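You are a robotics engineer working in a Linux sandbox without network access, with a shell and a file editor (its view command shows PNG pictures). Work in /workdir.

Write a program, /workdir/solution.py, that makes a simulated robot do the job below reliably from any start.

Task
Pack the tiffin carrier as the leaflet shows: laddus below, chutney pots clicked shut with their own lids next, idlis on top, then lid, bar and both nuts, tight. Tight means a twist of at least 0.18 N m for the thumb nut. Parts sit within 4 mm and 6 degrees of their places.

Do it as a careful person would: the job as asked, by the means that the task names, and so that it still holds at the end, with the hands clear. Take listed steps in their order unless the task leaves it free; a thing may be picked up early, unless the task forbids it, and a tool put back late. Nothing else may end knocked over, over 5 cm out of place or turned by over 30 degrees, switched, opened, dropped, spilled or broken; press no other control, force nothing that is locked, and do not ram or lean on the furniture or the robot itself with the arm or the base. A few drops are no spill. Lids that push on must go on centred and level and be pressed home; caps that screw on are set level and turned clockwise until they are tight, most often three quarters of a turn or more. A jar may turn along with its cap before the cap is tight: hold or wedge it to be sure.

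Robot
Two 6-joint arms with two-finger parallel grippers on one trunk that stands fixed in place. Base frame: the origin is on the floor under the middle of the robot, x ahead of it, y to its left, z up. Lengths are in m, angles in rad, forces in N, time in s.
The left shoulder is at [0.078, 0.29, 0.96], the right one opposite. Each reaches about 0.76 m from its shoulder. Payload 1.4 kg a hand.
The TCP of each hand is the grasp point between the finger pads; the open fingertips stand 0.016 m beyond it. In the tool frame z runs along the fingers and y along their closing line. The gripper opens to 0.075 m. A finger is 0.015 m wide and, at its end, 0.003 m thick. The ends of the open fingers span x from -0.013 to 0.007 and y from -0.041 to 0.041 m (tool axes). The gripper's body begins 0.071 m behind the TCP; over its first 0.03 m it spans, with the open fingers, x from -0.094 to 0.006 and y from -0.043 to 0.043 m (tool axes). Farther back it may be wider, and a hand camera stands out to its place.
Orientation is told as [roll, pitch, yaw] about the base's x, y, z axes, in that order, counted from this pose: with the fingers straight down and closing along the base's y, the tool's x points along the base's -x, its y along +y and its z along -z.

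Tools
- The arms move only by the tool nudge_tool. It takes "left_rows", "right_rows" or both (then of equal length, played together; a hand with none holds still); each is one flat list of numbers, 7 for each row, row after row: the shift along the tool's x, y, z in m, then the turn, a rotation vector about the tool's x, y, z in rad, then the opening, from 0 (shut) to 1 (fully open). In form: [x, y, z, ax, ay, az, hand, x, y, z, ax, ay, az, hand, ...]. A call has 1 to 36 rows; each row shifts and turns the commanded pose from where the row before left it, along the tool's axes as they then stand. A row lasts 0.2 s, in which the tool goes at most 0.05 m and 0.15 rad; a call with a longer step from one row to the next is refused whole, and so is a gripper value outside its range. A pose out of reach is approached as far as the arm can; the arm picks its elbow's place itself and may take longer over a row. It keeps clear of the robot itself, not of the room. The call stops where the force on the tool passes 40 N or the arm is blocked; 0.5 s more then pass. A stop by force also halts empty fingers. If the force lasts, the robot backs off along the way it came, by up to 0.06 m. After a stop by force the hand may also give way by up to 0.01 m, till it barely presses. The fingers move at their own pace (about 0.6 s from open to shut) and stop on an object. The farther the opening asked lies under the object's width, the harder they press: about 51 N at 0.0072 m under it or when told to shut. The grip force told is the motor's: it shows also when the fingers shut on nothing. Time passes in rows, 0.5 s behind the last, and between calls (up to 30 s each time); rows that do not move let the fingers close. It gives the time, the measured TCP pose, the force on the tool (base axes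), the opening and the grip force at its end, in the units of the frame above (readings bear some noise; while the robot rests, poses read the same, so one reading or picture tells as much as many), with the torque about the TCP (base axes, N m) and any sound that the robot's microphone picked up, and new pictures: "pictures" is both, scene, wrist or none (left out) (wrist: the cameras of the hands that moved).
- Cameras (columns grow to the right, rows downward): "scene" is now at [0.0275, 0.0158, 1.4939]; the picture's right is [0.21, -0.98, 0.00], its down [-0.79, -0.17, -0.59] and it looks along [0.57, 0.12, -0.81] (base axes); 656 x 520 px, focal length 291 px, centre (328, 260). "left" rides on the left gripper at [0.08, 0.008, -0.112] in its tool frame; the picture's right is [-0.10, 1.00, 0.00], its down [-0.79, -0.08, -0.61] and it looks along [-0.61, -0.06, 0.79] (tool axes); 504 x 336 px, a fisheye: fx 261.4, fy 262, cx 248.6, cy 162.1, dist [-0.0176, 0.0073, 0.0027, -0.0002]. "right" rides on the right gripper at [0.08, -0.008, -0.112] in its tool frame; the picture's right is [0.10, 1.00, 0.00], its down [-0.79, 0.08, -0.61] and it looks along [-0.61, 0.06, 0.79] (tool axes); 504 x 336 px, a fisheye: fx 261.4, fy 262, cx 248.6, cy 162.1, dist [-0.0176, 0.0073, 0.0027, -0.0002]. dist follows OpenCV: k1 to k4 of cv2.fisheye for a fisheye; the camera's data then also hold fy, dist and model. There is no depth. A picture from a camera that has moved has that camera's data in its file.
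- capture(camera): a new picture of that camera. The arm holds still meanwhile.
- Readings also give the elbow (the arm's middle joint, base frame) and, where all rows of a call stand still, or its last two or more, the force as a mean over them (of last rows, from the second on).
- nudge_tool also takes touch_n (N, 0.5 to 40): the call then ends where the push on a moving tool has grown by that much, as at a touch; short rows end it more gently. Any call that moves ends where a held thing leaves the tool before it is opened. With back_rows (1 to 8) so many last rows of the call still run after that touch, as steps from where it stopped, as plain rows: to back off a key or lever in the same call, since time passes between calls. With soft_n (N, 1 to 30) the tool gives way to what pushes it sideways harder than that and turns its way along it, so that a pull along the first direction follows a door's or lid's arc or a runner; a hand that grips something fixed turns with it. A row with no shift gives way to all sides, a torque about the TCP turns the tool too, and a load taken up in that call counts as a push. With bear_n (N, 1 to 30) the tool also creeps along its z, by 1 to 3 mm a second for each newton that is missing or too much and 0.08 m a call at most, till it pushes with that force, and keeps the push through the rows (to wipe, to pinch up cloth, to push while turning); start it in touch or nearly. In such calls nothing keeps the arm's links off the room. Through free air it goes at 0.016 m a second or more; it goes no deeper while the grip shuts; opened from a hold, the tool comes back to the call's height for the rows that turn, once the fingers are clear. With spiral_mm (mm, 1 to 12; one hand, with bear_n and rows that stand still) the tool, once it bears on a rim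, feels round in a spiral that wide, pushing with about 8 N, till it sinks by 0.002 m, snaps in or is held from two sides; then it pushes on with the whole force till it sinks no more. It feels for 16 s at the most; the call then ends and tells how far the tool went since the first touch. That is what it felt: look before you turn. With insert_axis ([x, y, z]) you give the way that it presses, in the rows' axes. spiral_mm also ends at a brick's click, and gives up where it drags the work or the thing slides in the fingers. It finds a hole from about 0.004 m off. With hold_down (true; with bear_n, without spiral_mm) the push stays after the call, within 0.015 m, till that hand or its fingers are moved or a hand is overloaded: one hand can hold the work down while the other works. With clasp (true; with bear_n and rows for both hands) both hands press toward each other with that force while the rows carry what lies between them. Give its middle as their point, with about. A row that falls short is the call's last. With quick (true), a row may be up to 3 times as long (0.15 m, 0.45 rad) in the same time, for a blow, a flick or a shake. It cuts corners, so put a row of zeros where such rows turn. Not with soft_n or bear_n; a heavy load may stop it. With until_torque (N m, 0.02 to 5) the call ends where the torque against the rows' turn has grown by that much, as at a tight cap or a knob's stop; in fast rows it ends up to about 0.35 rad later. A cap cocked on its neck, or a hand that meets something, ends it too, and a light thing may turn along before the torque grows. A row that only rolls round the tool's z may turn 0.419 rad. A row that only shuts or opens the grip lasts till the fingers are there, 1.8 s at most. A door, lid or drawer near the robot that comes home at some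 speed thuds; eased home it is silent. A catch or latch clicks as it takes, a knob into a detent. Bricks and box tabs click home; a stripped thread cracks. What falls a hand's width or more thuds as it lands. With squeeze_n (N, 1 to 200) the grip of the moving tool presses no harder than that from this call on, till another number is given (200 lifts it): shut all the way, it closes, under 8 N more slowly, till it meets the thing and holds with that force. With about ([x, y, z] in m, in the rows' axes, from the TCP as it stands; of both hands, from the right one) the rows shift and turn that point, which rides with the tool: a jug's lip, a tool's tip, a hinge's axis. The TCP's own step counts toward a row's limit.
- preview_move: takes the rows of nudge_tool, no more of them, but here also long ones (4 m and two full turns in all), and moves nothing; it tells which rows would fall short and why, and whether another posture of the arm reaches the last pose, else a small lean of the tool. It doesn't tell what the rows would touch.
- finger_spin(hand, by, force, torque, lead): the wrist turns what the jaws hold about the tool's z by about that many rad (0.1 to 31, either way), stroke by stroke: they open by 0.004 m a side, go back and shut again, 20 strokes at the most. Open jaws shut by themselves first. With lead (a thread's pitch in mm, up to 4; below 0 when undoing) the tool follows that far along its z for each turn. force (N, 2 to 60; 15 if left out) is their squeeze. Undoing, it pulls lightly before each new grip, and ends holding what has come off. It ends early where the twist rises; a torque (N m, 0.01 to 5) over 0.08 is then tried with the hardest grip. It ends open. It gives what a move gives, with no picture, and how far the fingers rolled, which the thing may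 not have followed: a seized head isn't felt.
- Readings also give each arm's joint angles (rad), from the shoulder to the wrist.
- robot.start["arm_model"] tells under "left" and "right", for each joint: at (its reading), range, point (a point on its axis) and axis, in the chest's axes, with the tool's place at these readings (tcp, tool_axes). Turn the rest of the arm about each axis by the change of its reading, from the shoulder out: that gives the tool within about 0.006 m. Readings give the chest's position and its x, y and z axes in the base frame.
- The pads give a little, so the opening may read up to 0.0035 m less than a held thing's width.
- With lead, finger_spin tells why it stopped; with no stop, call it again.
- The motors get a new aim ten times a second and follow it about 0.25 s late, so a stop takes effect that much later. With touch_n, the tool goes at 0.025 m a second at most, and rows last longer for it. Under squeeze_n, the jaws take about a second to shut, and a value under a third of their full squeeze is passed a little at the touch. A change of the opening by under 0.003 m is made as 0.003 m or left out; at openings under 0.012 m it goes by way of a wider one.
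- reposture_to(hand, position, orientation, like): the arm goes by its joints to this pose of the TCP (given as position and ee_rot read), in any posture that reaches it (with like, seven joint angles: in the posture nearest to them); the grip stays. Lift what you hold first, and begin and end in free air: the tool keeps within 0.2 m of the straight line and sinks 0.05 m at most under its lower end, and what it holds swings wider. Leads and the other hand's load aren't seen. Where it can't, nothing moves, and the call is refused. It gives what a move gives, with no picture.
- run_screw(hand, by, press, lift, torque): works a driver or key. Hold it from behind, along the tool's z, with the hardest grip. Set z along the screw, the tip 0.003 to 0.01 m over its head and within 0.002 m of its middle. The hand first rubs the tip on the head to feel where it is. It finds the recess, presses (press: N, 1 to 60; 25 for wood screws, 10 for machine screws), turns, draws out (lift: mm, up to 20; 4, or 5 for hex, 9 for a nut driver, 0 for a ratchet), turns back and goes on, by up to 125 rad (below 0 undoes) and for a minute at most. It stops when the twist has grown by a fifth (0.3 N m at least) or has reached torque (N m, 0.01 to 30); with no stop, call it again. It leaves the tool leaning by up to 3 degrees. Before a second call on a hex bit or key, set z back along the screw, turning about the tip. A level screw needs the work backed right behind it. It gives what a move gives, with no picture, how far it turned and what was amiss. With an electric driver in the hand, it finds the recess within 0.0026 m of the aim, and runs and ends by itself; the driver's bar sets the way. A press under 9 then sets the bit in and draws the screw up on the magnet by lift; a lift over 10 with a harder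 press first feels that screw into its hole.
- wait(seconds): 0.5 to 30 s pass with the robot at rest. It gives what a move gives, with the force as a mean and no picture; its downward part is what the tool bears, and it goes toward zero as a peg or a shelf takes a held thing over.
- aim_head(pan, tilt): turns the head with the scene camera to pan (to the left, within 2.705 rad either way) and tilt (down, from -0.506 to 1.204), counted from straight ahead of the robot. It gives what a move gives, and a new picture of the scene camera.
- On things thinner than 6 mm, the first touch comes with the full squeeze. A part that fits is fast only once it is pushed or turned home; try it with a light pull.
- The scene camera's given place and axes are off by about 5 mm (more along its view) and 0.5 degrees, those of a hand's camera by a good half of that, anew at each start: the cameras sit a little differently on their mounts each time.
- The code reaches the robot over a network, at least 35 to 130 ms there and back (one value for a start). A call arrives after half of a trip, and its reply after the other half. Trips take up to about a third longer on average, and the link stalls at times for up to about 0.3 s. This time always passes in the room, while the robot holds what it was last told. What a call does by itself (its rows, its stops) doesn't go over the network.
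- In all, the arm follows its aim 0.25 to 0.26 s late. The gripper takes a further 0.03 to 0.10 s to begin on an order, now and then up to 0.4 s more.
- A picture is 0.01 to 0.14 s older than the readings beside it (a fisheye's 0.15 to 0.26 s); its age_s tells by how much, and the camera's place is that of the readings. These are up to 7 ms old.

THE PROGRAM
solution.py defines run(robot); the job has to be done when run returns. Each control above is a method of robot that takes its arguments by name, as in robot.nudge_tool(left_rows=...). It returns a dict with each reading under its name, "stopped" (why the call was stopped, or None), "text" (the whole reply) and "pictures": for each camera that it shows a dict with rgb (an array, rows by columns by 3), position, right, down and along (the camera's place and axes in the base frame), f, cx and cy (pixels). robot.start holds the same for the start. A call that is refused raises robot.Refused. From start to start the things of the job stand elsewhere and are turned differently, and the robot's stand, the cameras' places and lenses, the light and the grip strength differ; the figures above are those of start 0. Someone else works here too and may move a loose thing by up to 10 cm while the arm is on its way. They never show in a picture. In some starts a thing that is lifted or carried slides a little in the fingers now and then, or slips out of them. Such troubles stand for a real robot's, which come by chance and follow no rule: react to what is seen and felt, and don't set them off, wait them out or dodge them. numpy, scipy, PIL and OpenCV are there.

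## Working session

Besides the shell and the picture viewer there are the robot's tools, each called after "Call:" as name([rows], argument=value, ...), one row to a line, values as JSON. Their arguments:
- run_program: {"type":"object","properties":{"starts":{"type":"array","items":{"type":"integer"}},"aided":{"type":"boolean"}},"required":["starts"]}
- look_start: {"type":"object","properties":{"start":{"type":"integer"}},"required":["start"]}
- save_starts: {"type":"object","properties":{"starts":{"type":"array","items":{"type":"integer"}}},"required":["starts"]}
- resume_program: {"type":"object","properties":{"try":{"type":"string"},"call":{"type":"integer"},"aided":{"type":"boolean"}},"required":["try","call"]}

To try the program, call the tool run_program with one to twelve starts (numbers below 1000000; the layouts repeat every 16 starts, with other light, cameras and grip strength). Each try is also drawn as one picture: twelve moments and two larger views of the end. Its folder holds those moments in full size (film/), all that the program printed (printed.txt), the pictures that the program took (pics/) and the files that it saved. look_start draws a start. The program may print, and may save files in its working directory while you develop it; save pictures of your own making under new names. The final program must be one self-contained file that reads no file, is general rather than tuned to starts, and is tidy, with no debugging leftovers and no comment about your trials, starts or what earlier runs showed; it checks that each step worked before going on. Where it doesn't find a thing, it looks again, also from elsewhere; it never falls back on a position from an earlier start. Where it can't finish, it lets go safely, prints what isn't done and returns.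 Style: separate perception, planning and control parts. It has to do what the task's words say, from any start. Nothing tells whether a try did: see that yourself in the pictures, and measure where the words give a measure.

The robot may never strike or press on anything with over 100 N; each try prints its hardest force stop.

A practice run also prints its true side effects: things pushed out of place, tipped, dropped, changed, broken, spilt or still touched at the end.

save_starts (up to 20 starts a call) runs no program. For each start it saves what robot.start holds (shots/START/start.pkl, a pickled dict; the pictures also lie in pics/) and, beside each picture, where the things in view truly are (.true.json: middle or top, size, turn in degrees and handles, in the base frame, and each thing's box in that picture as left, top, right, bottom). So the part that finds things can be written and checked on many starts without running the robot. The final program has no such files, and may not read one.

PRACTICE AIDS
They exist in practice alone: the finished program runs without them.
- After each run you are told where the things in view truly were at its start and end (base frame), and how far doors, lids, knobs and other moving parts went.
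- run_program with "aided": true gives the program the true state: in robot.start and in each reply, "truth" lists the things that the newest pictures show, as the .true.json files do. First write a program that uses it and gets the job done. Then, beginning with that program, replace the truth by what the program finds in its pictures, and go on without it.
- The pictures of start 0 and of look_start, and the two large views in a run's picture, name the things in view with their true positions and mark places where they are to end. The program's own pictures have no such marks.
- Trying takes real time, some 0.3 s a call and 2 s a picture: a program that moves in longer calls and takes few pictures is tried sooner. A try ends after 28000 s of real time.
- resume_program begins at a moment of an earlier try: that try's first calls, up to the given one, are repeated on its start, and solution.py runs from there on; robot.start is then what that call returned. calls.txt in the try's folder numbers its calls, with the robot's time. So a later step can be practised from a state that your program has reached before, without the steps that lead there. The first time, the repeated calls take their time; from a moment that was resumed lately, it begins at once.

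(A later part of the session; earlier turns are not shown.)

```bash
cd /workdir && cat src/e_world.py
```

```text
# =====================================================================================
# Perception 2: the world. One Kalman filter holds the errors of both arms, of the scene
# camera and of every thing's pose, so each picture calibrates the robot as well.
# =====================================================================================

HANDS = ("left", "right")
CELL = 0.002
GOOD_SHARE, CLEAR_SHARE = 0.5, 0.7      # of a part's edges that lie where they should
SLIDE = np.array([0.0006, 0.0001, 0.0006, 0.008, 0.015, 0.008])     # of a thing in the fingers, between two looks


def other_hand(hand):
    return HANDS[1 - HANDS.index(hand)]


def on_level(shift, yaw):
    """Spread of a pose that may change only by sliding on a level top."""
    return np.array([shift, shift, 0.0, 0.0, 0.0, yaw])


def all_round(shift, angle):
    return np.array([shift] * 3 + [angle] * 3)


def first_spread(part):
    spread = on_level(0.004, 0.08 if part.period else 0.0)
    spread[2] = LADDU_CUP if isinstance(part, Laddu) else 0.0
    return spread


def is_over(T, thing):
    return np.hypot(*(T - thing.pose)[:2, 3]) < thing.part.radius


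def placed_cans(cans, T):
    cans = np.array(cans, float).reshape(-1, 6)
    feet = apply(T, cans[:, [0, 1, 4]])
    return np.c_[feet[:, :2], cans[:, 2:4], feet[:, 2], feet[:, 2] + cans[:, 5] - cans[:, 4]]


class Thing:
    def __init__(self, part, T, slot):
        self.part = part
        self.pose = T           # in the holder's tool frame while it is held, else in the base frame
        self.slot = slot
        self.holder = None
        self.packed = False     # moves along with the frame
        self.done = False       # is where the leaflet wants it
        self.covered = False    # no longer worth looking for
        self.home = T           # where it last stood loose
        self.lost = False
        self.sight = "unseen"   # in the last picture: "seen", "missed" or "unseen"
        self.share = 0.0
        self.credit = 0         # times seen, less times missed

    def __repr__(self):
        return self.part.name

    @property
    def opening(self):
        """Of the fingers on their way to it."""
        return self.part.width + (self.part.release + 0.002 if self.packed else self.part.spare)


class World:
    def __init__(self, start):
        self.arms = {hand: ArmModel(start, hand) for hand in HANDS}
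        self.slots = {"left": slice(0, 36), "right": slice(36, 72), "scene": slice(72, 78)}
        self.doubt = np.diag(np.r_[ArmModel.SPREAD, ArmModel.SPREAD, 0.005, 0.005, 0.008, [0.01] * 3] ** 2)
        self.scene_error = np.zeros(6)
        self.last_q = {hand: arm.q for hand, arm in self.arms.items()}
        self.gains = {camera: (np.ones(3), 0) for camera in self.slots}
        self.things = []

    # ---- state ----

    def add(self, part, T, spread):
        n = len(self.doubt)
        self.things.append(Thing(part, T, slice(n, n + 6)))
        self.doubt = np.pad(self.doubt, (0, 6))
        self.doubt[n:, n:] = np.diag(spread ** 2)
        return self.things[-1]

    def remove(self, thing):
        self.things.remove(thing)
        self.doubt[thing.slot] = 0
        self.doubt[:, thing.slot] = 0

    def state(self):
        return (self.doubt.copy(), self.scene_error, [arm.errors.copy() for arm in self.arms.values()],
                [thing.pose for thing in self.things])

    def restore(self, state):
        """Forgets what was learnt since that state."""
        self.doubt, self.scene_error = state[0].copy(), state[1]
        for arm, errors in zip(self.arms.values(), state[2]):
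            arm.errors = errors.copy()
        for thing, T in zip(self.things, state[3]):
            thing.pose = T

    def all(self, kind):
        return [thing for thing in self.things if isinstance(thing.part, kind)]

    def where(self, thing):
        return self.arms[thing.holder].tool() @ thing.pose if thing.holder else thing.pose

    def camera(self, picture):
        if picture.camera == "scene":
            return picture.stated @ small_move(self.scene_error)
        return self.arms[picture.camera].camera()

    def cans(self, without=()):
        """Bulk of the things, in the base frame."""
        things = [thing for thing in self.things if not (thing in without or thing.lost)]
        return np.vstack([np.zeros((0, 6))] + [placed_cans(thing.part.cans(), self.where(thing)) for thing in things])

    def ground(self, point):
        """Height of the tray or table under a point."""
        for tray in self.all(Tray):
            x, y, _ = np.abs(apply(inverse(tray.pose), point))
            if x < TRAY_HALF_X and y < TRAY_HALF_Y:
                return TABLE_Z + TRAY_FLOOR
        return TABLE_Z

    def deck(self, part):
        """The carrier's uppermost tin or lid, if this part could have fallen onto it, and the height of its floor."""
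        decks = [(thing, thing.pose[2, 3] + thing.part.floor) for thing in self.things
                 if thing.done and thing.part.floor and not part.period]
        return max(decks, key=lambda deck: deck[1], default=(None, None))

    def hand_motion(self, hand):
        J = np.zeros((6, len(self.doubt)))
        if hand:
            J[:, self.slots[hand]] = self.arms[hand].sensitivity()
        return J

    def camera_motion(self, picture):
        J = self.hand_motion(picture.camera if picture.camera in HANDS else None)
        last = self.slots[picture.camera].stop
        J[:, last - 6:last] = adjoint(self.camera(picture))
        return J

    def relative_motion(self, thing, motion):
        """How a thing moves (in its own frame) with the state, against something that has this motion."""
        J = adjoint(inverse(self.where(thing))) @ (self.hand_motion(thing.holder) - motion)
        J[:, thing.slot] += np.eye(6)
        return J

    def correct(self, x):
        for hand, arm in self.arms.items():
            arm.errors = arm.errors + x[self.slots[hand]]
        self.scene_error = self.scene_error + x[self.slots["scene"]]
        for thing in self.things:
            thing.pose = thing.pose @ small_move(x[thing.slot])

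    def loosen(self, things, spread, about_pose=None):
        """These things may have moved together by so much, in the axes of a pose (else of the first)."""
        about_pose = self.where(things[0]) if about_pose is None else about_pose
        G = np.zeros((len(self.doubt), 6))
        for thing in things:
            G[thing.slot] = adjoint(inverse(self.where(thing)) @ about_pose) * spread
        self.doubt += G @ G.T

    def group(self, thing):
        return [thing] + [other for other in self.things if thing.packed and other.packed and other is not thing]

    def hand_over(self, thing, holder):
        """Lets a thing ride with a hand, or with the table if the holder is None."""
        T, J = self.where(thing), self.relative_motion(thing, self.hand_motion(holder))
        self.doubt[thing.slot] = J @ self.doubt
        self.doubt[:, thing.slot] = self.doubt @ J.T
        thing.holder = holder
        thing.pose = inverse(self.arms[holder].tool()) @ T if holder else T

    def put(self, thing, T, spread, on=None):
        """Sets a thing's pose (base frame) afresh; if it rests on another, it shares that one's doubt."""
        thing.pose, thing.holder, thing.lost = T, None, False
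        thing.packed, thing.done = bool(on) or isinstance(thing.part, Frame), False
        J = np.zeros((6, len(self.doubt)))
        if on:
            J[:, on.slot] = adjoint(inverse(T) @ on.pose)
        self.doubt[thing.slot] = J @ self.doubt
        self.doubt[:, thing.slot] = self.doubt @ J.T
        self.doubt[thing.slot, thing.slot] += np.diag(spread ** 2)

    def set_down(self, thing):
        """A thing has come to stand level, about under where it left the hand."""
        T, (deck, level) = self.where(thing), self.deck(thing.part)
        if not (deck and is_over(T, deck)):
            deck, level = None, self.ground(T[:3, 3])
        self.put(thing, flat_pose(*T[:2, 3], level, yaw_of(T)), first_spread(thing.part), deck)

    def let_drift(self):
        """What the arm models do not explain changes as the arms move."""
        for hand, arm in self.arms.items():
            keep = 0.98 * np.exp(-np.linalg.norm((arm.q - self.last_q[hand]) * [3, 3, 3, 2, 2, 1]))
            index = np.arange(len(self.doubt))[self.slots[hand]][ArmModel.DRIFT]
            arm.errors[ArmModel.DRIFT] *= keep
            self.doubt[index] *= keep
            self.doubt[:, index] *= keep
            self.doubt[index, index] += (1 - keep ** 2) * ArmModel.DRIFT_SPREAD ** 2
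            self.last_q[hand] = arm.q

    # ---- pictures ----

    def develop(self, camera, shot):
        """Makes a picture of a shot: colours balanced, the robot masked out."""
        (old, weight), (new, count) = self.gains[camera], colour_gains(shot)
        if count:
            self.gains[camera] = (old * weight + new * count) / (weight + count), weight + count
        picture = Picture(camera, shot, self.gains[camera][0])
        self.let_drift()
        to_camera = inverse(self.camera(picture))
        for hand, arm in self.arms.items():
            if hand == camera:
                picture.cover(carried(to_camera @ arm.tool(), hand_spheres(arm.opening)[:-len(CAMERA_BOOM)]), 4)
            else:
                picture.cover(carried(to_camera, arm.spheres()), 5)
        return picture

    def shown(self, picture, part, T, without):
        """Which points of a part's outline are in plain view at this pose."""
        camera = self.camera(picture)
        eye = apply(inverse(T), camera[:3, 3])
        points = joined(part.outline(eye))[0]
        seen = apply(inverse(camera) @ T, points)
        shown = (seen[:, 2] > 0.02) & (np.linalg.norm(seen, axis=1) < (1.5 if picture.camera == "scene" else 0.55))
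        if (shown & picture.is_free(picture.pixel(seen))).sum() < 8:
            return np.zeros(len(points), bool)
        if part.period:
            shown &= ~hidden(points, eye, np.array(part.cans()), -0.0007)
        return shown & ~hidden(apply(T, points) + 0.0015 * EZ, camera[:3, 3], self.cans(without), 0.001)

    def observe(self, picture, tries=1):
        """Fits every known thing in the picture, the surest first, and learns from each."""
        for thing in sorted(self.things, key=lambda t: (t.holder != picture.camera, -t.part.radius)):
            thing.sight = "unseen"
            if not (thing.covered or thing.lost):
                self.track(picture, thing, tries)

    def track(self, picture, thing, tries=1):
        shown = self.shown(picture, thing.part, self.where(thing), [thing])
        if not shown.any():
            return
        J = self.relative_motion(thing, self.camera_motion(picture))
        doubt = J @ self.doubt @ J.T + np.diag(on_level(0.001, 0.015 if thing.part.period else 0.0) ** 2)
        guess = inverse(self.camera(picture)) @ self.where(thing)
        if isinstance(thing.part, Tray) and np.trace(doubt[:3, :3]) > 0.005 ** 2:
            guess, doubt = rough_tray_pose(picture, guess, doubt)
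        best, dice = None, np.random.default_rng(0)
        for attempt in range(tries):
            off = dice.multivariate_normal(np.zeros(6), doubt, check_valid="ignore") * (attempt > 0)
            sighting = Sighting(picture, thing.part, guess @ small_move(off), doubt, shown)
            if best is None or sighting.support > best.support:
                best = sighting
            if best.share > 0.8:
                break
        thing.share, thing.sight = best.share, "unseen"
        if best.expected < max(FEWEST_POINTS, 0.2 * len(shown)):
            return
        if best.share >= GOOD_SHARE:
            thing.sight = "seen"
            thing.credit += 1
            self.fuse(picture, thing, best)
        elif best.share < 0.35:
            thing.sight = "missed"
            thing.credit -= 1

    def regain(self, picture, thing, spread, about_pose=None, sinking=False):
        """Looks for a thing in a wider range round where it should be; if sinking, it can only be lower down."""
        before, sight, share, place = self.state(), thing.sight, thing.share, self.where(thing)
        self.loosen([thing], spread, about_pose)
        self.track(picture, thing, 10)
        x, y, z = (self.where(thing) - place)[:3, 3]
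        if thing.sight != "seen" or thing.share < 0.55 + 0.45 * share or sinking and -z < max(np.hypot(x, y), 0.002):
            self.restore(before)
            thing.sight, thing.share = sight, share

    def fuse(self, picture, thing, sighting):
        def linearised():
            miss = move_of(inverse(self.where(thing)) @ self.camera(picture) @ sighting.pose)
            H = sighting.rows @ self.relative_motion(thing, self.camera_motion(picture))
            return sighting.rows @ miss + sighting.rest, H, H @ self.doubt @ H.T + np.eye(len(H))

        miss, H, S = linearised()
        if miss @ np.linalg.solve(S, miss) > 30:
            if thing.holder and sighting.share < CLEAR_SHARE:
                return
            if thing.holder:
                self.loosen([thing], 4 * SLIDE, self.arms[thing.holder].tool())
            elif thing.packed:
                self.loosen(self.group(thing), on_level(0.002, 0.02))
                self.loosen([thing], all_round(0.0005, 0.005) * (not isinstance(thing.part, Frame)))
            elif not isinstance(thing.part, Tray):
                self.loosen([thing], on_level(0.003, 0.03 if thing.part.period else 0.0))
            miss, H, S = linearised()
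        noise = max(1.0, miss @ np.linalg.solve(S, miss) / 12)
        x = np.zeros(len(self.doubt))
        for _ in range(2):
            miss, H, S = linearised()
            gain = np.linalg.solve(S + (noise ** 2 - 1) * np.eye(len(H)), H @ self.doubt).T
            step = gain @ (miss + H @ x) - x
            self.correct(step)
            x += step
        self.doubt -= gain @ H @ self.doubt
        self.doubt = (self.doubt + self.doubt.T) / 2

    # ---- finding things afresh ----

    def top_view(self, picture, colour, centre, half):
        """Cells on a level through the centre: their places, which have the colour, which are in view."""
        ticks = np.arange(-half, half, CELL)
        places = (grid(ticks, ticks, [0.0]) + centre).reshape(len(ticks), len(ticks), 3)
        seen = apply(inverse(self.camera(picture)), places)
        at = picture.pixel(seen)
        free = picture.is_free(at) & (seen[..., 2] > 0.02)
        return places, np.float32(free & picture.has_colour(at, colour)), np.float32(free)

    def find_trays(self, picture):
        """Poses of the trays that show in the picture."""
        places, purple, _ = self.top_view(picture, "purple", np.array([0.55, 0.0, TABLE_Z + TRAY_RIM]), 0.85)
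        purple = cv2.morphologyEx(np.uint8(purple), cv2.MORPH_OPEN, np.ones((3, 3), np.uint8))
        labels, count = ndimage.label(ndimage.binary_closing(purple, iterations=3))
        poses = []
        for label in range(1, count + 1):
            points = np.float32(places[labels == label][:, :2])
            if len(points) * CELL ** 2 > 0.025:
                (x, y), size, angle = cv2.minAreaRect(points)
                if 0.27 < min(size) and max(size) < 0.38:
                    poses.append(flat_pose(x, y, TABLE_Z, wrap(np.radians(angle), np.pi / 2)))
        return poses

    def patches(self, picture, part, centre, half):
        """Places and turns at which a patch of the part's colour has about its shape, the best first."""
        places, coloured, free = self.top_view(picture, part.colour, centre + EZ * part.face, half + 0.09)
        cans = np.array(part.cans(), float)
        size = int((np.abs(cans[:, 0]) + cans[:, 3]).max() / CELL) + 6
        cells = grid(*[np.arange(-size, size + 1) * CELL] * 2, [0.0])
        yaws = np.arange(0, part.period, np.pi / 18) if part.period else [0.0]
        scores = []
        for yaw in yaws:
            local = cells @ turn(EZ * yaw)
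            outside = (np.linalg.norm(local[:, None, :2] - cans[:, :2], axis=2) - cans[:, 3]).min(1)
            score = 0.0
            for sign, kernel in ((1, (outside < 0) & (outside > -0.025)), (-1, (outside > 0.003) & (outside < 0.011))):
                kernel = np.float32(kernel.reshape(2 * size + 1, -1)) / kernel.sum()
                score += sign * cv2.filter2D(coloured, -1, kernel) / np.maximum(cv2.filter2D(free, -1, kernel), 0.6)
            scores.append(score)
        best = np.max(scores, 0)
        near = np.abs(places - centre)[..., :2].max(-1) < half
        peaks = np.argwhere(near & (best > 0.22) & (best >= ndimage.maximum_filter(best, 11)))
        peaks = sorted(map(tuple, peaks), key=lambda cell: -best[cell])[:10]
        return [(places[cell], yaws[np.argmax([score[cell] for score in scores])]) for cell in peaks]

    def is_vacant(self, part, T):
        return not any(self.overlaps(part, T, other.part, other.pose) for other in self.things
                       if not (other.lost or other.holder))

    def find(self, picture, part, centre, half, level=None):
        """Poses at which a part that is not yet known shows near a place, the clearest first."""
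        level_at = self.ground if level is None else lambda point: level
        found = []
        for place, yaw in self.patches(picture, part, np.r_[centre[:2], level_at(centre)], half):
            T = flat_pose(*place[:2], level_at(place), yaw)
            if not self.is_vacant(part, T):
                continue
            camera, shown = self.camera(picture), self.shown(picture, part, T, [])
            if shown.sum() < 0.4 * len(shown):
                continue
            doubt = np.diag(np.array([0.004, 0.004, 0.001, 0.004, 0.004, 0.1 if part.period else 0.0]) ** 2)
            sighting = Sighting(picture, part, inverse(camera) @ T, doubt, shown, lenient=False)
            if sighting.share > 0.6 and sighting.expected > 0.4 * len(shown) and sighting.marks >= FEWEST_POINTS:
                T = camera @ sighting.pose
                found.append((sighting.support, flat_pose(*T[:2, 3], level_at(place), yaw_of(T))))
        return [T for _, T in sorted(found, key=lambda pair: -pair[0])]

    def refind(self, picture, thing, half=0.13, centre=None):
        """Looks for a thing that may have been moved; the carrier moves as a whole."""
        carrying, old = thing.packed and thing.part.period, thing.pose
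        group = self.group(thing) if carrying else [thing]
        for member in group:
            member.lost = True
        found = self.find(picture, thing.part, old[:3, 3] if centre is None else centre, half,
                          old[2, 3] if carrying else None)
        deck, level = (None, None) if found else self.deck(thing.part)
        if deck:
            found = self.find(picture, thing.part, deck.pose[:3, 3], deck.part.radius, level)
            found = [T for T in found if is_over(T, deck)]
        for member in group:
            member.lost = False
        if found:
            new = min(found[0] @ thing.part.turns(), key=lambda T: gap(T, old)[1])
            if carrying:
                for member in group:
                    member.pose = new @ inverse(old) @ member.pose
                self.loosen(group, first_spread(thing.part))
            else:
                self.put(thing, new, first_spread(thing.part), deck)
            self.track(picture, thing)
        return bool(found)

    @staticmethod
    def overlaps(part, T, other, other_T):
        if isinstance(other, Tray) or not -other.height + 0.005 < other_T[2, 3] - T[2, 3] < part.height - 0.005:
            return False
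        return any(np.linalg.norm((apply(other_T, [x, y, 0]) - T[:3, 3])[:2]) < 0.8 * (r + part.radius)
                   for x, y, _, r, _, _ in other.cans() if not (other.height > part.height + 0.01 and r > 0.05
                                                                and T[2, 3] > other_T[2, 3] + 0.001))

    def seat_evidence(self, picture, tin):
        """Positive where a tin shows the two seats of the pots, negative where it shows dividers."""
        T = inverse(self.camera(picture)) @ self.where(tin)
        eye = inverse(T)[:3, 3]
        seats = [ring(np.array([s * SEAT_X, 0, SEAT_H]), SEAT_R, "steel", 40) for s in (1, -1)]
        walls = [line(-0.05 * a + EZ * DIVIDER_H, 0.05 * a + EZ * DIVIDER_H, b, "steel", 40)
                 for a, b in ((EX, EY), (EY, EX))]
        means = []
        for points, _, out, _ in (joined(seats), joined(walls)):
            strength, free = picture.line_strength(apply(T, points), out @ T[:3, :3].T)
            free &= ~hidden(points, eye, np.array(tin.part.cans()), 0.001)
            if free.sum() < 20:
                return 0.0
            means.append(np.median(strength[free]))
        return float(means[0] - means[1])
```

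```bash
cd /workdir && cat src/f_plan.py
```

```text
# =====================================================================================
# Planning: room for the hand, ways between poses, viewpoints, and how to hold things.
# A hand pose is planned as x, y, z, roll, pitch, yaw (see hand_pose).
# =====================================================================================

AMPLE_ROOM = 0.03
HOVER = 0.035           # a hand stops this far above a thing to look at it
ARM_LENGTH = 0.3        # weighs a turn of the hand against a shift
EASY_REACH, STROKE_STEP = 0.48, 0.05
TRUNK_FRONT, TRUNK_TOP = 0.10, 1.0
SIDE_ROOM = {"left": 0.25, "right": 0.10}   # how far past the outer edge of the trays an arm may swing
BACK_ROOM = 0.07                            # and how far past their far edge
ARM_BERTH, WRIST_BERTH = 0.02, 0.018        # the robot keeps its arms this far apart, and a wrist so much farther


def spheres_round(cans):
    """Small spheres along the upper edges of cans and over their undersides."""
    circles = []
    for x, y, inner, outer, bottom, top in cans:
        circles += [(x, y, bottom + 0.002, r) for r in np.arange(outer - 0.002, inner - 0.001, -0.012)]
        circles += [(x, y, top - 0.002, outer - 0.002)] * (top > bottom + 0.004)
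    points = np.vstack([ring(np.array([x, y, z]), r, "", max(6, int((r + 0.002) / 0.0016)))[0]
                        for x, y, z, r in circles])
    return np.c_[points, np.full(len(points), 0.002)]


def distance_to_cans(spheres, cans):
    """Least gap between each set of spheres and the cans, which count as standing on the table."""
    flat = np.float32(spheres.reshape(-1, 4))
    gaps = np.full(len(flat), AMPLE_ROOM, np.float32)
    index = np.arange(len(flat))
    x, y, z, r = flat.T
    for cx, cy, inner, outer, _, top in np.float32(cans[np.argsort(-cans[:, 5])]):
        low = z - r < top + AMPLE_ROOM
        if not low.all():
            index, x, y, z, r = (a[low] for a in (index, x, y, z, r))
        rho = np.sqrt((x - cx) ** 2 + (y - cy) ** 2)
        near = np.flatnonzero(rho - r < outer + AMPLE_ROOM)
        side = np.maximum(rho[near] - outer, inner - rho[near] if inner > 0 else -1)
        above = z[near] - top
        here = np.hypot(np.maximum(side, 0), np.maximum(above, 0)) + np.minimum(np.maximum(side, above), 0) - r[near]
        gaps[index[near]] = np.minimum(gaps[index[near]], here)
    return gaps.reshape(spheres.shape[:-1]).min(-1)


def with_berth(spheres):
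    """The spheres of an arm, which end with the three of its wrist, as the other arm must keep off them."""
    spheres = spheres.copy()
    spheres[..., -3:, 3] += WRIST_BERTH
    return spheres


def screened(points, eye, spheres):
    """Which points lie behind a sphere, seen from the eye."""
    rays, centres = unit(points - eye), spheres[:, :3] - eye
    along = np.clip(rays @ centres.T, 0, np.linalg.norm(points - eye, axis=1)[:, None])
    return ((centres ** 2).sum(1) - 2 * along * (rays @ centres.T) + along ** 2 < (spheres[:, 3] + 0.004) ** 2).any(1)


def next_try(misses, catch, view):
    """Where a rod most likely is, given where it was missed; pictures leave most doubt along the view."""
    places = grid(*[np.arange(-16, 17) * catch / 4] * 2, [0.0])
    chance = (1 + ((places @ view / 2.5) ** 2 + (places @ np.cross(EZ, view)) ** 2) / catch ** 2) ** -2.0
    for miss in misses:
        chance *= 1 - 0.9 * np.exp(-(np.linalg.norm((places - miss)[:, :2], axis=1) / (1.15 * catch)) ** 4)
    return places[chance.argmax()]


def path_length(way):
    steps = np.diff(way, axis=-2)
    return np.maximum(np.linalg.norm(steps[..., :3], axis=-1), ARM_LENGTH * np.linalg.norm(steps[..., 3:], axis=-1))


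def subdivided(way, parts):
    t = (np.arange(parts) / parts)[:, None]
    legs = way[..., :-1, None, :] * (1 - t) + way[..., 1:, None, :] * t
    return np.concatenate([legs.reshape(way.shape[:-2] + (-1, 6)), way[..., -1:, :]], -2)


class Goal:
    """A place for a thing, on another thing or else in the base frame; it is reached from this far above."""

    def __init__(self, base, offset, lift, cost=0.0):
        self.base, self.offset, self.lift, self.cost = base, offset, lift, cost

    @property
    def pose(self):
        return self.base.pose @ self.offset if self.base else self.offset

    def moved(self, by):
        return Goal(self.base, self.offset @ by, self.lift, self.cost)

    def above(self, height):
        return self.pose @ pose(p=EZ * height)


class Planner:
    def __init__(self, world):
        self.world = world
        self.unknown_top = TABLE_Z + ROD_TOP     # things not found yet may stand this high
        self.rod_views = []                      # the ways in which the camera has looked at a rod
        self.dice = np.random.default_rng(0)

    def load(self, hand):
        """Spheres round what the hand holds, in its tool frame."""
        held = [thing for thing in self.world.things if thing.holder == hand]
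        return np.vstack([np.zeros((0, 4))] + [carried(t.pose, spheres_round(t.part.cans())) for t in held])

    def obstacles(self, hand, without=()):
        world = self.world
        without = [*without] + [thing for thing in world.things if thing.holder == hand]
        cans = [world.cans(without)] + [placed_cans(thing.part.fittings(), thing.pose) for thing in world.things
                                        if thing.packed and thing not in without]
        x, y = np.linspace(-1, 1, 21) * (TRAY_HALF_X - 0.006), np.linspace(-1, 1, 21) * (TRAY_HALF_Y - 0.006)
        rim = np.vstack([grid(x, y[[0, -1]], [0]), grid(x[[0, -1]], y, [0])])
        sizes = np.tile([0, 0.008, 0, TABLE_Z + TRAY_RIM - 0.004], (len(rim), 1))
        cans += [np.c_[apply(tray.pose, rim)[:, :2], sizes] for tray in world.all(Tray)]
        cans.append([[*arm.kin.shoulder[:2], 0, 0.055, 0, 1.05] for arm in world.arms.values()])
        return np.vstack(cans)

    def room(self, hand, T, opening, cans, load=np.zeros((0, 4))):
        """For each of a stack of hand poses: the least gap to anything, and the joints' slack."""
        arm = self.world.arms[hand]
        q = arm.solve(T)
        slack, gaps = arm.kin.slack(q), np.full(T.shape[:-2], -AMPLE_ROOM)
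        reached = slack > -0.2
        own = carried(T[reached], np.vstack([hand_spheres(opening), load]))
        links = arm.link_spheres(q[reached])
        lowest = (own[..., 2] - own[..., 3]).min(-1)
        over_table = lowest - self.unknown_top
        over_table = np.where((self.unknown_top > TABLE_Z) | (over_table < 0), over_table, 3 * over_table)
        trunk = (np.maximum(own[..., 0] - TRUNK_FRONT, own[..., 2] - TRUNK_TOP) - own[..., 3]).min(-1)
        whole = np.concatenate([own[:, ::6], own[:, -len(load) - 12:], links], 1)
        gaps[reached] = np.min([distance_to_cans(own, cans), distance_to_cans(links[:, 9:], cans), over_table, trunk,
                                self.inside_bounds(whole), self.from_other_arm(hand, whole)], 0)
        return gaps, slack

    def inside_bounds(self, spheres):
        trays = np.array([tray.pose[:2, 3] for tray in self.world.all(Tray)])
        if len(trays) < 2:
            return np.full(len(spheres), AMPLE_ROOM)
        x, y, _, r = np.moveaxis(spheres, -1, 0)
        left = trays[:, 1].max() + TRAY_HALF_Y + SIDE_ROOM["left"] - y
        right = y - (trays[:, 1].min() - TRAY_HALF_Y - SIDE_ROOM["right"])
        back = trays[:, 0].max() + TRAY_HALF_X + BACK_ROOM - x
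        return (np.minimum(np.minimum(left, right), back) - r).min(-1) + 0.02

    def from_other_arm(self, hand, spheres):
        other = with_berth(self.world.arms[other_hand(hand)].spheres())
        spheres, other = with_berth(spheres), np.vstack([other[:-30:5], other[-30:]])
        gaps = np.full(len(spheres), AMPLE_ROOM)
        across = np.abs(spheres[..., 1, None] - np.percentile(other[:, 1], [0, 50, 100])).min((1, 2))
        near = np.flatnonzero(across < 0.18)
        for chunk in np.array_split(near, len(near) // 200 + 1):
            part = spheres[chunk]
            squares = ((part[..., :3] ** 2).sum(-1)[..., None] + (other[:, :3] ** 2).sum(-1)
                       - 2 * part[..., :3] @ other[:, :3].T)
            gaps[chunk] = (np.sqrt(np.abs(squares)) - part[..., 3:] - other[:, 3]).min((1, 2), initial=1.0) - ARM_BERTH
        return gaps

    def route(self, hand, goal, opening):
        """Corners of a clear way from where the hand is to the goal; a load is kept about level."""
        ends = np.array([hand_coordinates(self.world.arms[hand].tool()), hand_coordinates(goal)])
        cans, load = self.obstacles(hand), self.load(hand)
        end_gaps, end_slack = self.room(hand, hand_pose(ends), opening, cans, load)
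        if end_slack[1] < -0.02:
            raise Setback(f"the {hand} hand cannot reach that far")
        end_slack = np.maximum(end_slack, -0.05)

        def fault(ways, parts):
            poses = subdivided(ways, parts)
            gaps, slack = self.room(hand, hand_pose(poses), opening, cans, load)
            away = [np.linalg.norm(poses[..., :3] - end[:3], axis=-1) for end in ends]
            wanted = np.minimum(np.minimum(*(g - 0.002 + 0.2 * d for g, d in zip(end_gaps, away))), 0.018)
            strain = min(0.06, *end_slack) - 0.005 - slack.min(-1)
            return np.maximum((wanted - gaps).max(-1), 0) + 0.4 * np.maximum(strain, 0)

        if fault(ends[None], 30)[0] == 0:
            return ends
        middle = ends + [[0.15], [-0.15]] * (ends[1] - ends[0]) + [0, 0, 0.03, 0, 0, 0]
        spread = np.tile([0.06, 0.05, 0.05, 0.0, 0.05 if len(load) else 0.2, 0.3], (2, 1))
        best, least = None, np.inf
        for round_ in range(9):
            corners = middle + spread * self.dice.normal(size=(50, 2, 6)) * self.dice.uniform(0.2, 1.2, (50, 1, 1))
            ways = np.concatenate([np.tile(ends[:1], (50, 1, 1)), corners, np.tile(ends[1:], (50, 1, 1))], 1)
            faults = fault(ways, 10)
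            costs = 40 * faults + path_length(ways).sum(-1)
            order = np.argsort(costs)
            if costs[order[0]] < least:
                best, least, left_over = ways[order[0]], costs[order[0]], faults[order[0]]
            if left_over == 0 and round_ >= 1:
                break
            middle, spread = (best[1:3] + corners[order[:5]].mean(0)) / 2, spread * 0.85
        if left_over > 0.008:
            raise Setback(f"the {hand} hand finds no clear way")
        return best

    def timed(self, hand, way, opening, pace):
        """One pose for each row: slow where there is little room and toward the ends."""
        dense = subdivided(way, 24)
        along = np.r_[0, np.cumsum(path_length(dense))]
        gaps = self.room(hand, hand_pose(dense), opening, self.obstacles(hand), self.load(hand))[0]
        limits = np.clip(gaps, min(0.006, pace), pace)
        limits = (limits + 0.4 * np.abs(along[:, None] - along)).min(1)
        marks = [0.0]
        while marks[-1] < along[-1]:
            ease = min(0.004 + 0.7 * marks[-1], 0.0012 + 0.55 * (along[-1] - marks[-1]))
            marks.append(min(marks[-1] + min(np.interp(marks[-1], along, limits), ease), along[-1]))
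        return hand_pose(np.array([np.interp(marks[1:] or [0.0], along, column) for column in dense.T]).T)

    def poses_facing(self, hand, point, distances, opening, n=1200):
        """Hand poses with room round them, drawn at random, from which its camera looks toward a point."""
        arm, draw = self.world.arms[hand], self.dice.uniform
        outward = bearing(point - arm.kin.shoulder)
        R = (about(2, outward + draw(-0.4, 0.4, n)) @ about(1, -draw(-0.2, 0.6, n))
             @ about(0, draw(-0.25, 0.25, n)) @ about(2, draw(-1.3, 1.3, n)) @ FINGERS_DOWN)
        rays = unit([-0.33, 0, 0.94]) * draw(*distances, (n, 1))
        T = np.tile(np.eye(4), (n, 1, 1))
        T[:, :3, :3] = R
        T[:, :3, 3] = point - (R @ (arm.mount()[:3, 3] + rays)[..., None])[..., 0]
        T = T[(arm.slack(T) > 0.1) & ((R @ unit(rays)[..., None])[:, 2, 0] < -0.35)]
        return T[self.room(hand, T, opening, self.obstacles(hand), self.load(hand))[0] > 0.025]

    def clearest(self, hand, T, things, opening):
        """Of a stack of hand poses, the one with room round it from which most of these things show."""
        world, arm = self.world, self.world.arms[hand]
        if len(T) == 0:
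            return None
        gaps, slack = self.room(hand, T, opening, self.obstacles(hand), self.load(hand))
        held = [thing for thing in world.things if thing.holder == hand]
        standing = world.cans(held + [thing for thing in things if not thing.part.period])

        def shown(tool):
            camera, count = tool @ arm.mount(), 0
            spheres = carried(tool, hand_spheres(opening)[:-len(CAMERA_BOOM)])
            cans = np.vstack([standing] + [placed_cans(thing.part.cans(), tool @ thing.pose) for thing in held])
            for thing in things:
                points = apply(thing.pose, joined(thing.part.outline(apply(inverse(thing.pose), camera[:3, 3])))[0])
                count += ((np.abs(unit(apply(inverse(camera), points))[:, :2]) < (0.75, 0.55)).all(1)
                          & ~screened(points, camera[:3, 3], spheres)
                          & ~hidden(points + 0.001 * EZ, camera[:3, 3], cans, -0.0007)).sum()
            return count

        return max(T[(gaps > 0.012) & (slack > 0.05)], key=shown, default=None)

    def viewpoints(self, hand, point, distances, count, opening=MAX_OPENING):
        """Hand poses, as unlike each other as may be, from which its camera has a point in plain view."""
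        arm, T = self.world.arms[hand], self.poses_facing(hand, point, distances, opening)
        if len(T) == 0:
            return []
        q = arm.solve(T) * [2, 2, 2, 1.5, 1.5, 0.7]
        chosen = [np.linalg.norm(q - np.median(q, 0), axis=1).argmin()]
        while len(chosen) < count:
            chosen.append(np.linalg.norm(q[:, None] - q[chosen], axis=2).min(1).argmax())
        tour = chosen[:1]
        while set(chosen) - set(tour):
            tour.append(min(set(chosen) - set(tour), key=lambda i: np.linalg.norm(q[i] - q[tour[-1]])))
        return list(T[tour])

    def ease(self, hand, T, opening, cans, lift, lean=0.1):
        """How well poses suit the hand, as a gap in m: room round it, and reach there and lifted, where it may lean."""
        arm = self.world.arms[hand]
        raised = T.copy()
        raised[..., 2, 3] += lift
        q = arm.solve(T)
        ease = 0.1 * np.minimum(arm.kin.slack(q), arm.slack(raised) + 0.02 + lean) - 0.001
        fit = ease > 0
        ease[fit] = np.minimum(ease[fit], self.room(hand, T[fit], opening, cans)[0])
        ease[~fit] -= 0.01
        awkward = 0.0003 * np.nan_to_num(4 * q[..., 4] ** 2 + q[..., 5] ** 2) + 0.014 * (1 + T[..., 2, 2])
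        return np.minimum(ease, 0.009 + 0.1 * ease) - awkward * np.clip(ease / 0.01, 0.2, 1.0)

    def goal_ease(self, hand, part, goal, holds, without=()):
        """Ease of each hold at a goal, for each turn of the part."""
        T = goal.pose @ part.turns()[:, None] @ holds
        cans, lean = self.obstacles(hand, without), 0.0 if part.hole is not None else 0.1
        return self.ease(hand, T, part.width + part.release, cans, goal.lift, lean) - goal.cost

    def best_hold(self, hand, things, goals):
        """The ease, the thing and the hold (in its frame) that suit the hand best for one of the goals."""
        part, choices = things[0].part, []
        holds, turns = part.holds(), part.turns()
        at_goal = np.max([self.goal_ease(hand, part, goal, holds, things).max(0) for goal in goals], 0)
        for thing in things:
            cans = self.obstacles(hand, [thing])
            at_start = self.ease(hand, thing.pose @ turns[:, None] @ holds, thing.opening, cans, HOVER)
            ease = -0.003 * np.logaddexp(-at_start.max(0) / 0.003, -at_goal / 0.003)
            best = ease.argmax()
            choices.append((ease[best], thing, turns[at_start[:, best].argmax()] @ holds[best]))
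        return max(choices, key=lambda choice: choice[0])

    def best_push(self, hand, top, without):
        """The pose of the shut hand that has its fingertips' corner on a point, to push it down."""
        leans, yaws = [-0.2, -0.3, -0.5, -0.6, -0.7], np.arange(24) * np.pi / 12
        T = hand_pose(grid(*top[:, None], [0], leans, yaws)) @ pose(p=-FINGERTIP[0])
        return T[self.ease(hand, T, 0.0, self.obstacles(hand, without), HOVER).argmax()]

    def holds_round(self, hand, nut, opening):
        """For each lean of the hand: its holds on a nut, turned step by step, and at which of them it has room."""
        place, cans = nut.pose[:3, 3], self.obstacles(hand, [nut])
        outward = bearing(place - self.world.arms[hand].kin.shoulder)
        turns = np.array([flat_pose(*place, outward + yaw) for yaw in np.arange(-1.7, 1.71, STROKE_STEP)])
        for hold in nut.part.turning_holds():
            gaps, slack = self.room(hand, turns @ hold, opening, cans)
            yield inverse(nut.pose) @ turns @ hold, (gaps > 0.002) & (slack > 0.12)

    def turning_hand(self, nut):
        """The right hand runs a nut down, unless it has to stretch for it more than the left."""
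        stretch = {hand: np.hypot(*(nut.pose[:3, 3] - arm.kin.shoulder)[:2]) for hand, arm in self.world.arms.items()}
        return "left" if stretch["right"] > max(stretch["left"], EASY_REACH) else "right"

    def stroke(self, hand, nut, opening, most):
        """The hold from which a hand can turn a nut clockwise the farthest, and by what angle."""
        strokes = []
        for holds, fit in self.holds_round(hand, nut, opening):
            runs = ndimage.label(fit)[0]
            longest = np.flatnonzero(runs == np.bincount(runs, fit).argmax())
            steps = min(len(longest) - 1, round(most / STROKE_STEP)) * fit.any()
            strokes.append((holds[longest[(len(longest) + steps) // 2]], steps * STROKE_STEP))
        hold, angle = max(strokes, key=lambda stroke: min(stroke[1], 2.5))
        if angle < 0.4:
            raise Setback(f"the {hand} hand has no room to turn the nut")
        return hold, angle

    def steadying_hold(self, hand, nut, opening, away_from):
        """The hold on a nut that leaves the most room for the other arm, upright over another place."""
        holds = np.vstack([holds[fit] for holds, fit in self.holds_round(hand, nut, opening)])
        if len(holds) == 0:
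            raise Setback(f"the {hand} hand has no room to hold the nut")
        arm, other = self.world.arms[hand], self.world.arms[other_hand(hand)]
        q = arm.solve(nut.pose @ holds)
        spheres = with_berth(np.concatenate([carried(nut.pose @ holds, hand_spheres(opening)), arm.link_spheres(q)], 1))
        offsets, along = (spheres[..., :3] - away_from) * [1, 1, 0], unit((other.kin.shoulder - away_from) * [1, 1, 0])
        offsets -= np.maximum(offsets @ along, 0)[..., None] * along
        widths = np.interp(spheres[..., 2] - away_from[2], [0.0, 0.06], [0.02, 0.07])
        room = (np.linalg.norm(offsets, axis=-1) - spheres[..., 3] - widths).min(-1)
        return holds[(room + 0.03 * np.minimum(arm.kin.slack(q), 0.35)).argmax()]

    def sight_of_rod(self, goal, holds):
        """How well the camera shows a rod from these holds, as a gap in m. It is to look away from the carrier
        and from the robot, so that the tip stands out against the table, and a new way at each try."""
        views = -(goal.pose @ holds)[:, :3, 0]
        outward = views @ goal.pose[:3, :2] @ unit(goal.offset[:2, 3])
        used = sum(views @ view > 0.94 for view in self.rod_views)
        return 0.008 * np.minimum(outward, 0.5) + 0.014 * np.minimum(views[:, 0], 0.2) - 0.005 * used

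    def best_goal(self, hand, thing, goals):
        """The goal for a held thing, and its turn there, that suit the hand best."""
        hold = inverse(thing.pose)
        ease = np.array([self.goal_ease(hand, thing.part, goal, hold[None])[:, 0] for goal in goals])
        if isinstance(thing.part, Nut) and goals[0].base:
            ease += self.sight_of_rod(goals[0], thing.part.turns() @ hold)
        i, j = np.unravel_index(ease.argmax(), ease.shape)
        return goals[i].moved(thing.part.turns()[j])
```

```bash
cd /workdir && ls runs | tail -40 && ls runs/032_start41 && grep -n -i "slip\|left the tool\|stopped\|not get hold" runs/032_start41/log.txt | head -40 && cat dev/trial.py && cat dev/harness.py
```

```text
029_start45
029_start46
029_start47
029_start48
029_start49
029_start50
029_start51
029_start52
029_start53
029_start54
029_start55
029_start56
030_start45
030_start48
030_start56
030_start61
031_start19
031_start20
031_start33
031_start34
031_start36
031_start38
031_start40
031_start43
031_start45
031_start48
031_start56
031_start61
032_start10
032_start12
032_start14
032_start15
032_start21
032_start23
032_start32
032_start41
032_start42
032_start44
032_start46
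032_start47
calls.pkl
calls.txt
ck_0005.pkl
ck_0031.pkl
ck_0057.pkl
ck_0080.pkl
ck_0112.pkl
ck_0134.pkl
ck_0165.pkl
ck_0188.pkl
ck_0212.pkl
ck_0243.pkl
ck_0271.pkl
film
film.png
log.txt
moves.pkl
pics
printed.txt
snaps.pkl
solution.py
start.pkl
328:[282]    >> nudge_tool stopped in row 10 (right hand): the held thing left the tool; the commanded pose is now the measured one ['stopped in row 10 (right hand): the held thing left the tool; the commanded pose is now the measured one']
329:[282] the right hand was stopped: stopped in row 10 (right hand): the held thing left the tool; the commanded pose is now the measured one
330:[284] the red pot slipped out of the right hand
395:[345] the right hand did not get hold of the red pot
405:[354] the right hand did not get hold of the red pot
from harness import *
import harness
def show(job):
    for t in job.world.things: say('  ', t, mm(job.world.where(t)[:3, 3]), '%.1f' % np.degrees(yaw_of(t.pose)), '%.2f' % job.seat_votes.get(t, 0))
def rel(job, thing, goal): return mm(move_of(inverse(goal.pose) @ job.world.where(thing)))
def true_stack(job):
    T = harness.R.seen; f = [x for x in T if x['name'] == 'tiffin frame']
    if not f: return ''
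    F = flat_pose(*f[0]['centre'][:2], .74, np.radians(f[0]['yaw'])); out = ['frame %s %s|' % (mm(F[:2, 3]), f[0]['yaw'])]
    for x in T:
        p = apply(inverse(F), x['centre'])
        if np.hypot(*p[:2]) < .085 and x is not f[0]: out.append('%s(%.0f,%.0f,z%.0f%s%s)' % (x['name'].split()[-1], *(p[:2] * 1e3), (x['foot_top_z'][0] - .74) * 1e3, ',y%.0f' % wrap(x['yaw'] - f[0]['yaw'], 180) if x['size'][0] > .1 or 'nut' in x['name'] else '', ',t%s' % x['tilt'] if x['tilt'] else ''))
    return ' '.join(out)
def steps(job, tag, upto=99):
    try:
        for i, (name, step, *args) in enumerate(job.steps()):
            if i > (-1 if tag is None else tag) and i <= upto:
                say('STEP', i, name); job.persist(step, *args); checkpoint(job, i); say('TRUE', true_stack(job))
        if upto == 99: print('ALL DONE')
    except Setback: print('GAVE UP at', name)
    if upto == 99: job.withdraw(); job.overview()
    print(true_stack(job))
def collide(job, tag):
    rb = harness.R._r; rng = np.random.default_rng(int(rb.start['left_position'][0] * 1e4)); out = []
    def goto(h, c):
        return rb.reposture_to(hand=h, position=[float(v) for v in c[:3]], orientation=[float(v) for v in c[3:]])
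    def hold(h, p, tilts):
        k = job.world.arms[h].kin
        for _ in range(200):
            T = flat_pose(*p, bearing(p - k.shoulder) + rng.uniform(-1.7, 1.7)) @ hand_pose([0, 0, 0, 0, -rng.uniform(*tilts), 0])
            if k.slack(k.solve(T)) > 0.12: return T
    for h in HANDS: goto(h, np.array(PARKED[h]) + [0, 0, .02, 0, 0, 0])
    for i in range(24):
        A = HANDS[i % 2]; B = other_hand(A); kA, kB = (job.world.arms[h].kin for h in (A, B))
        spot = np.array([rng.uniform(.31, .41), rng.uniform(-.06, .12), .975]); d = heading(bearing(spot - job.world.arms['right'].kin.shoulder) + np.pi / 2) * ROD_X * (1 if A == 'left' else -1)
        TA = hold(A, spot + d, (.15, .8))
        if TA is None: continue
        try:
            goto(B, np.array(PARKED[B]) + [0, 0, .02, 0, 0, 0]); c = hand_coordinates(TA); goto(A, c + [0, 0, .02, 0, 0, 0])
            rb.nudge_tool(left_rows=[0] * 6 + [.4], right_rows=[0] * 6 + [.5]); r = rb.nudge_tool(left_rows=[0] * 6 + [.4], right_rows=[0] * 6 + [.5])
        except rb.Refused as e: print(e); continue
        T0 = hand_pose(np.array(PARKED[B]) + [0, 0, .02, 0, 0, 0])
        for _ in range(25):
            TB = hold(B, spot - d, (.15, .8))
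            if TB is None: continue
            v = unit(unit(d) + .5 * rng.normal(size=3) * [1, 1, .5] - .3 * EZ)
            Ts = [T0] + [shifted(TB, v * s) for s in np.r_[-.11, np.linspace(-.1, .1, 34)]]
            rows = [float(x) for a, b in zip(Ts, Ts[1:]) for x in (*move_of(inverse(a) @ b), .5)]
            try: p = rb.preview_move(**{B + '_rows': rows}); out.append((A, r[A + '_joint angles'], r[A + '_grip_width'], hand_pose(c + [0, 0, .02, 0, 0, 0]), Ts, p['text'], {k: v for k, v in p.items() if k not in ('text', 'truth')}))
            except rb.Refused as e: print(e)
        pickle.dump(out, open('collide.pkl', 'wb'))
DROPS = {41: 'lift', 42: 'way', 43: 'over', 44: 'way2'}
def inject(job, mode):
    """Dev only: opens the fingers for a moment, as a slip would."""
    rng = np.random.default_rng(len(mode)); had = set(); follow, pick, hover = Hand.follow, Handler.pick, Handler.hover
    def drop(hand):
        t = hand.held; had.add(t.part.name); tell('DROP', t, mm(job.world.where(t)[:3, 3] - [0, 0, .74]).round())
        for o in (min(hand.width + .012, .075), 0):
            r = hand.robot.nudge_tool(**{hand.name + '_rows': [0.] * 6 + [float(o / .075)]})
        hand.take_readings(r); raise Setback('the %s slipped out (forced)' % t)
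    def due(hand, names=None): return hand.held and hand.held.part.name not in had and (names is None or hand.held.part.name in names)
    def pick2(j, hand, *a):
        pick(j, hand, *a)
        if mode == 'lift' and due(hand): drop(hand)
    def follow2(h, poses, free=True):
        if mode[:3] == 'way' and due(h, None if mode == 'way' else ('green pot', 'red pot lid', 'idli', 'laddu', 'nut')) and len(poses) > 16:
            follow(h, poses[:int(len(poses) * rng.uniform(.25, .5))], free); drop(h)
        follow(h, poses, free)
    def hover2(j, hand, *a):
        hover(j, hand, *a)
        if mode == 'over' and due(hand, ('laddu', 'idli')):
            c = j.stack[-1].pose[:3, 3] - j.world.where(hand.held)[:3, 3]
            hand.straight(shifted(hand.at, [1.8 * c[0], 1.8 * c[1], 0.0] if hand.held.part.name == 'idli' else [.7 * c[0] + c[1], .7 * c[1] - c[0], 0])); drop(hand)
    Handler.pick, Hand.follow, Handler.hover = pick2, follow2, hover2
def batch(job, tag):
    mode = DROPS.get(int(os.getcwd().split('start')[-1]))
    if mode: inject(job, mode)
    steps(job, tag)
def nut_truth(job):
    T = harness.R.aim_head(pan=0.1, tilt=0.98).get('truth') or []
    return [(x['name'][-3:], x['yaw'], x['centre'][1], x['foot_top_z'][0], x['tilt']) for x in T if x['name'] in ('thumb nut', 'tiffin frame', 'carrying bar')]
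def probe_one(job, name, sense, limit, strokes, count):
    nuts = dict(zip(HANDS, sorted(job.nuts.values(), key=lambda nut: -nut.pose[1, 3])))
    hand, nut = job.hands[name], nuts[name]
    for _ in range(strokes):
        hold, angle = job.planner.stroke(name, nut, NUT_OPENING, 1.4 if sense > 0 else 0.45)
        point = job.reach_round(hand, nut, hold)
        idle = np.mean(list(hand.wind(point, sense * WIND_STEP, 6))[2:]); hand.relax()
        t0 = nut_truth(job); job.pinch_nut(hand, nut, FULL_SQUEEZE); t1 = nut_truth(job); y0 = hand_coordinates(hand.at)[5]; out = []
        for twist in hand.wind(point, sense * WIND_STEP, count):
            out.append((round(float(np.degrees(y0 - hand_coordinates(hand.at)[5])), 1), round(float(twist - idle), 3)))
            if len(out) > 2 and abs(np.median([o[1] for o in out[-3:]])) > limit: break
        hand.relax(); say('PROBE', repr((name, sense, float(idle), out, t0, t1, nut_truth(job))))
        if len(out) < count: return
def probe(job, tag):
    steps(job, tag, 26); even = int(os.getcwd().split('start')[-1]) % 2 == 0
    for name in ('left', 'right'):
        nuts = dict(zip(HANDS, sorted(job.nuts.values(), key=lambda nut: -nut.pose[1, 3])))
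        helper = job.hands[other_hand(name)]; job.busy = helper; job.steady(helper, nuts[helper.name], nuts[name]); job.busy = job.hands[name]; job.busy.come_out()
        if even: probe_one(job, name, -1, .9, 1, 30)
        probe_one(job, name, 1, .8, 3, 48)
        if not even: probe_one(job, name, -1, 1.0, 1, 30)
    job.withdraw(); job.overview()
"""Dev only: logs calls, snapshots the world at each picture, checkpoints the job for resume_program."""
import pickle, time, glob, os, traceback, builtins
import allcode
from allcode import *
np.set_printoptions(precision=1, suppress=True, linewidth=220)
STD = ('clock', 'left_', 'right_', 'chest', 'head pan', 'stops so', 'left joints allow', 'right joints allow', 'taken')
class Proxy:
    def __init__(s, robot): s._r = robot; s.start = robot.start; s.Refused = robot.Refused; s.n = 0; s.clock = robot.start['clock']; s.log = open('calls.pkl', 'wb'); s.truth = {}; s.seen = []; s.job = None
    def __reduce__(s): return (str, ('robot',))
    def __getattr__(s, name):
        def call(**kw):
            r = getattr(s._r, name)(**kw); s.n += 1; s.clock = r.get('clock', s.clock)
            if r.get('truth'): s.truth = s.seen = r['truth']
            ex = [l for l in r['text'].split('\n') if not l.startswith(STD)]
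            if ex or r.get('stopped'): say('   >>', name, r.get('stopped'), ex)
            pickle.dump((s.n, name, kw, r), s.log); s.log.flush()
            return r
        return call
R = None; VERBOSE = dict(move=True, look=True)
def say(*a): print('[%d]' % R.n, *a, file=LOG, flush=True)
def tell(*a): say(*a); print('[%d]' % R.n, *a)
def mm(v): return np.round(np.asarray(v) * 1e3, 1)
def instrument():
    snaps = open('snaps.pkl', 'wb'); moves = open('moves.pkl', 'wb')
    develop, observe = World.develop, World.observe
    def develop2(w, cam, shot):
        pickle.dump((R.n, cam, None, w), snaps); snaps.flush(); return develop(w, cam, shot)
    def observe2(w, p, tries=1):
        c0 = w.camera(p); before = {t: t.pose for t in w.things}; observe(w, p, tries); d = move_of(inverse(c0) @ w.camera(p))
        def one(t):
            g = gap(before[t], t.pose)
            return '%s%s%.0f%s' % (t.part.name[:3] + ('C' if isinstance(t.part, Cap) else ''), {'seen': ':', 'missed': '!'}[t.sight], t.share * 100, '(%.1f,%.1f)' % (g[0] * 1e3, np.degrees(g[1])) if g[0] > .0007 or t.holder else '')
        if VERBOSE['look']: say('look', p.camera[0], 'cam %.1fmm %.2fdeg' % (np.linalg.norm(d[:3]) * 1e3, np.degrees(np.linalg.norm(d[3:]))), ' '.join(one(t) for t in w.things if t.sight != 'unseen'))
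    World.develop, World.observe = develop2, observe2
    fj, pulse, settle = Hand.follow_joints, Hand.pulse, Hand.settle
    def fj2(h, way, free=True):
        q0, st = h.arm.q, h.friction.state.copy(); fj(h, way, free); k = h.arm.kin; e = h.arm.q - way[-1]; T = k.tool(way[-1]); A = k.tool(h.arm.q)
        pickle.dump((R.n, 'follow', h.name, way, h.arm.q, st, h.friction.state.copy(), str(h.held)), moves); moves.flush()
        if VERBOSE['move']: say('  move', h.name[0], len(way), mm(h.at[:3, 3]).round(), 'err', mm(A[:3, 3] - T[:3, 3]), '%.1fdeg' % np.degrees(gap(A, T)[1]), 'dq', mm(e).round(), 'bend %.2f' % (h.arm.q[2] + k.zero[2] + np.pi / 2), 'F', h.reply[h.name + '_ft_force'], 'w', mm(h.width))
    def pulse2(h, step):
        q0, st = h.arm.q, h.friction.stick.copy(); pulse(h, step)
        pickle.dump((R.n, 'pulse', h.name, q0, step, h.arm.q, st, h.friction.state.copy(), str(h.held)), moves); moves.flush()
        if VERBOSE['move']: say('     pulse', mm(step), 'got', mm(h.arm.q - q0))
    def settle2(h, goal, tol, point=np.zeros(3), tries=12):
        n = R.n; e0 = tol.error(h.at, goal, point) * tol.limits; ok = settle(h, goal, tol, point, tries)
        say('  settle', ok, R.n - n, 'pulses', mm(e0), '->', mm(tol.error(h.at, goal, point) * tol.limits)); return ok
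    allcode.print = lambda *a: (say if str(a[0]).startswith('twist') else tell)(*a)
    spin = Hand.spin
    def spin2(h, angle, point, push=0.0, **kw):
        T0 = h.at
        try: spin(h, angle, point, push, **kw)
        finally: say('  spin %.2f of %.2f' % (hand_coordinates(h.at)[5] - hand_coordinates(T0)[5], angle), 'err', mm(apply(h.at, point) - apply(T0, point)), 'twist %.2f' % h.twist(point), 'w', mm(h.width), ['%.1f' % ((t.pose[2, 3] - .74) * 1e3) for t in h.world.all(Nut) if t.packed])
    Hand.spin = spin2
    press = Hand.press
    def press2(h, force, point):
        a = apply(h.at, point); r = press(h, force, point); say('  press', force, h.clicked, 'moved', mm(apply(h.at, point) - a), h.reply[h.name + '_ft_force']); return r
    Hand.press = press2
    leave, approve, locate, dip = Handler.leave, Handler.approve, Handler.locate, Handler.dip_through
    def dip2(j, hand, goal, height, *a):
        dip(j, hand, goal, height, *a); d = (j.world.where(hand.held) - j.goal.above(height))[:3, 3]; y = hand_coordinates(hand.at)[5]
        say('  DIP', hand.held, mm([d @ heading(y), d @ heading(y + np.pi / 2), d[2]]), 'frame', j.frame.sight, '%.2f' % j.frame.share)
    Handler.dip_through = dip2
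    def leave2(j, hand, goal, *a):
        say('  LEAVE', hand.held, mm(move_of(inverse(goal.pose) @ j.world.where(hand.held)))); leave(j, hand, goal, *a)
    def approve2(j, thing, goal):
        say('  APPROVE', thing, mm(move_of(inverse(goal.pose) @ thing.pose)), '%.2f' % thing.share); approve(j, thing, goal)
    def locate2(j, hand, thing):
        say('  LOCATE', thing); locate(j, hand, thing)
    Handler.leave, Handler.approve, Handler.locate = leave2, approve2, locate2
    Hand.follow_joints, Hand.pulse, Hand.settle = fj2, pulse2, settle2
def checkpoint(job, tag):
    pickle.dump((R.n, R.clock, tag, job), open('ck_%04d.pkl' % R.n, 'wb')); say('CHECKPOINT', str(tag)[:30])
def restore(robot):
    for f in sorted(glob.glob('/workdir/runs/*/ck_*.pkl'), reverse=True):
        try: n, clock, tag, job = pickle.load(open(f, 'rb'))
        except Exception: continue
        if abs(clock - robot.start['clock']) < 0.25 and all(np.abs(a.q - np.array(robot.start[h + '_joint angles'])[JOINT_SLOTS]).max() < 0.004 for h, a in job.world.arms.items()):
            job.robot = robot
            for h in job.hands.values(): h.robot = robot; h.__dict__.setdefault('rounding', np.eye(4))
            robot.n = n; print('restored', f, tag); return job, tag
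    raise SystemExit('no checkpoint')
def main(robot, name):
    global R, LOG
    LOG = open('log.txt', 'w'); pickle.dump(robot.start, open('start.pkl', 'wb'))
    R = Proxy(robot); instrument(); t = time.time()
    import trial
    try:
        job, tag = restore(R) if robot.start['clock'] > 0 else (Packer(R), None)
        getattr(trial, name)(job, tag)
    except Exception: traceback.print_exc(file=LOG); LOG.flush(); print(traceback.format_exc()[-500:])
    print('calls', R.n, 'clock', R.clock, 'real %.0f' % (time.time() - t), 'cpu %.0f' % time.process_time())
```

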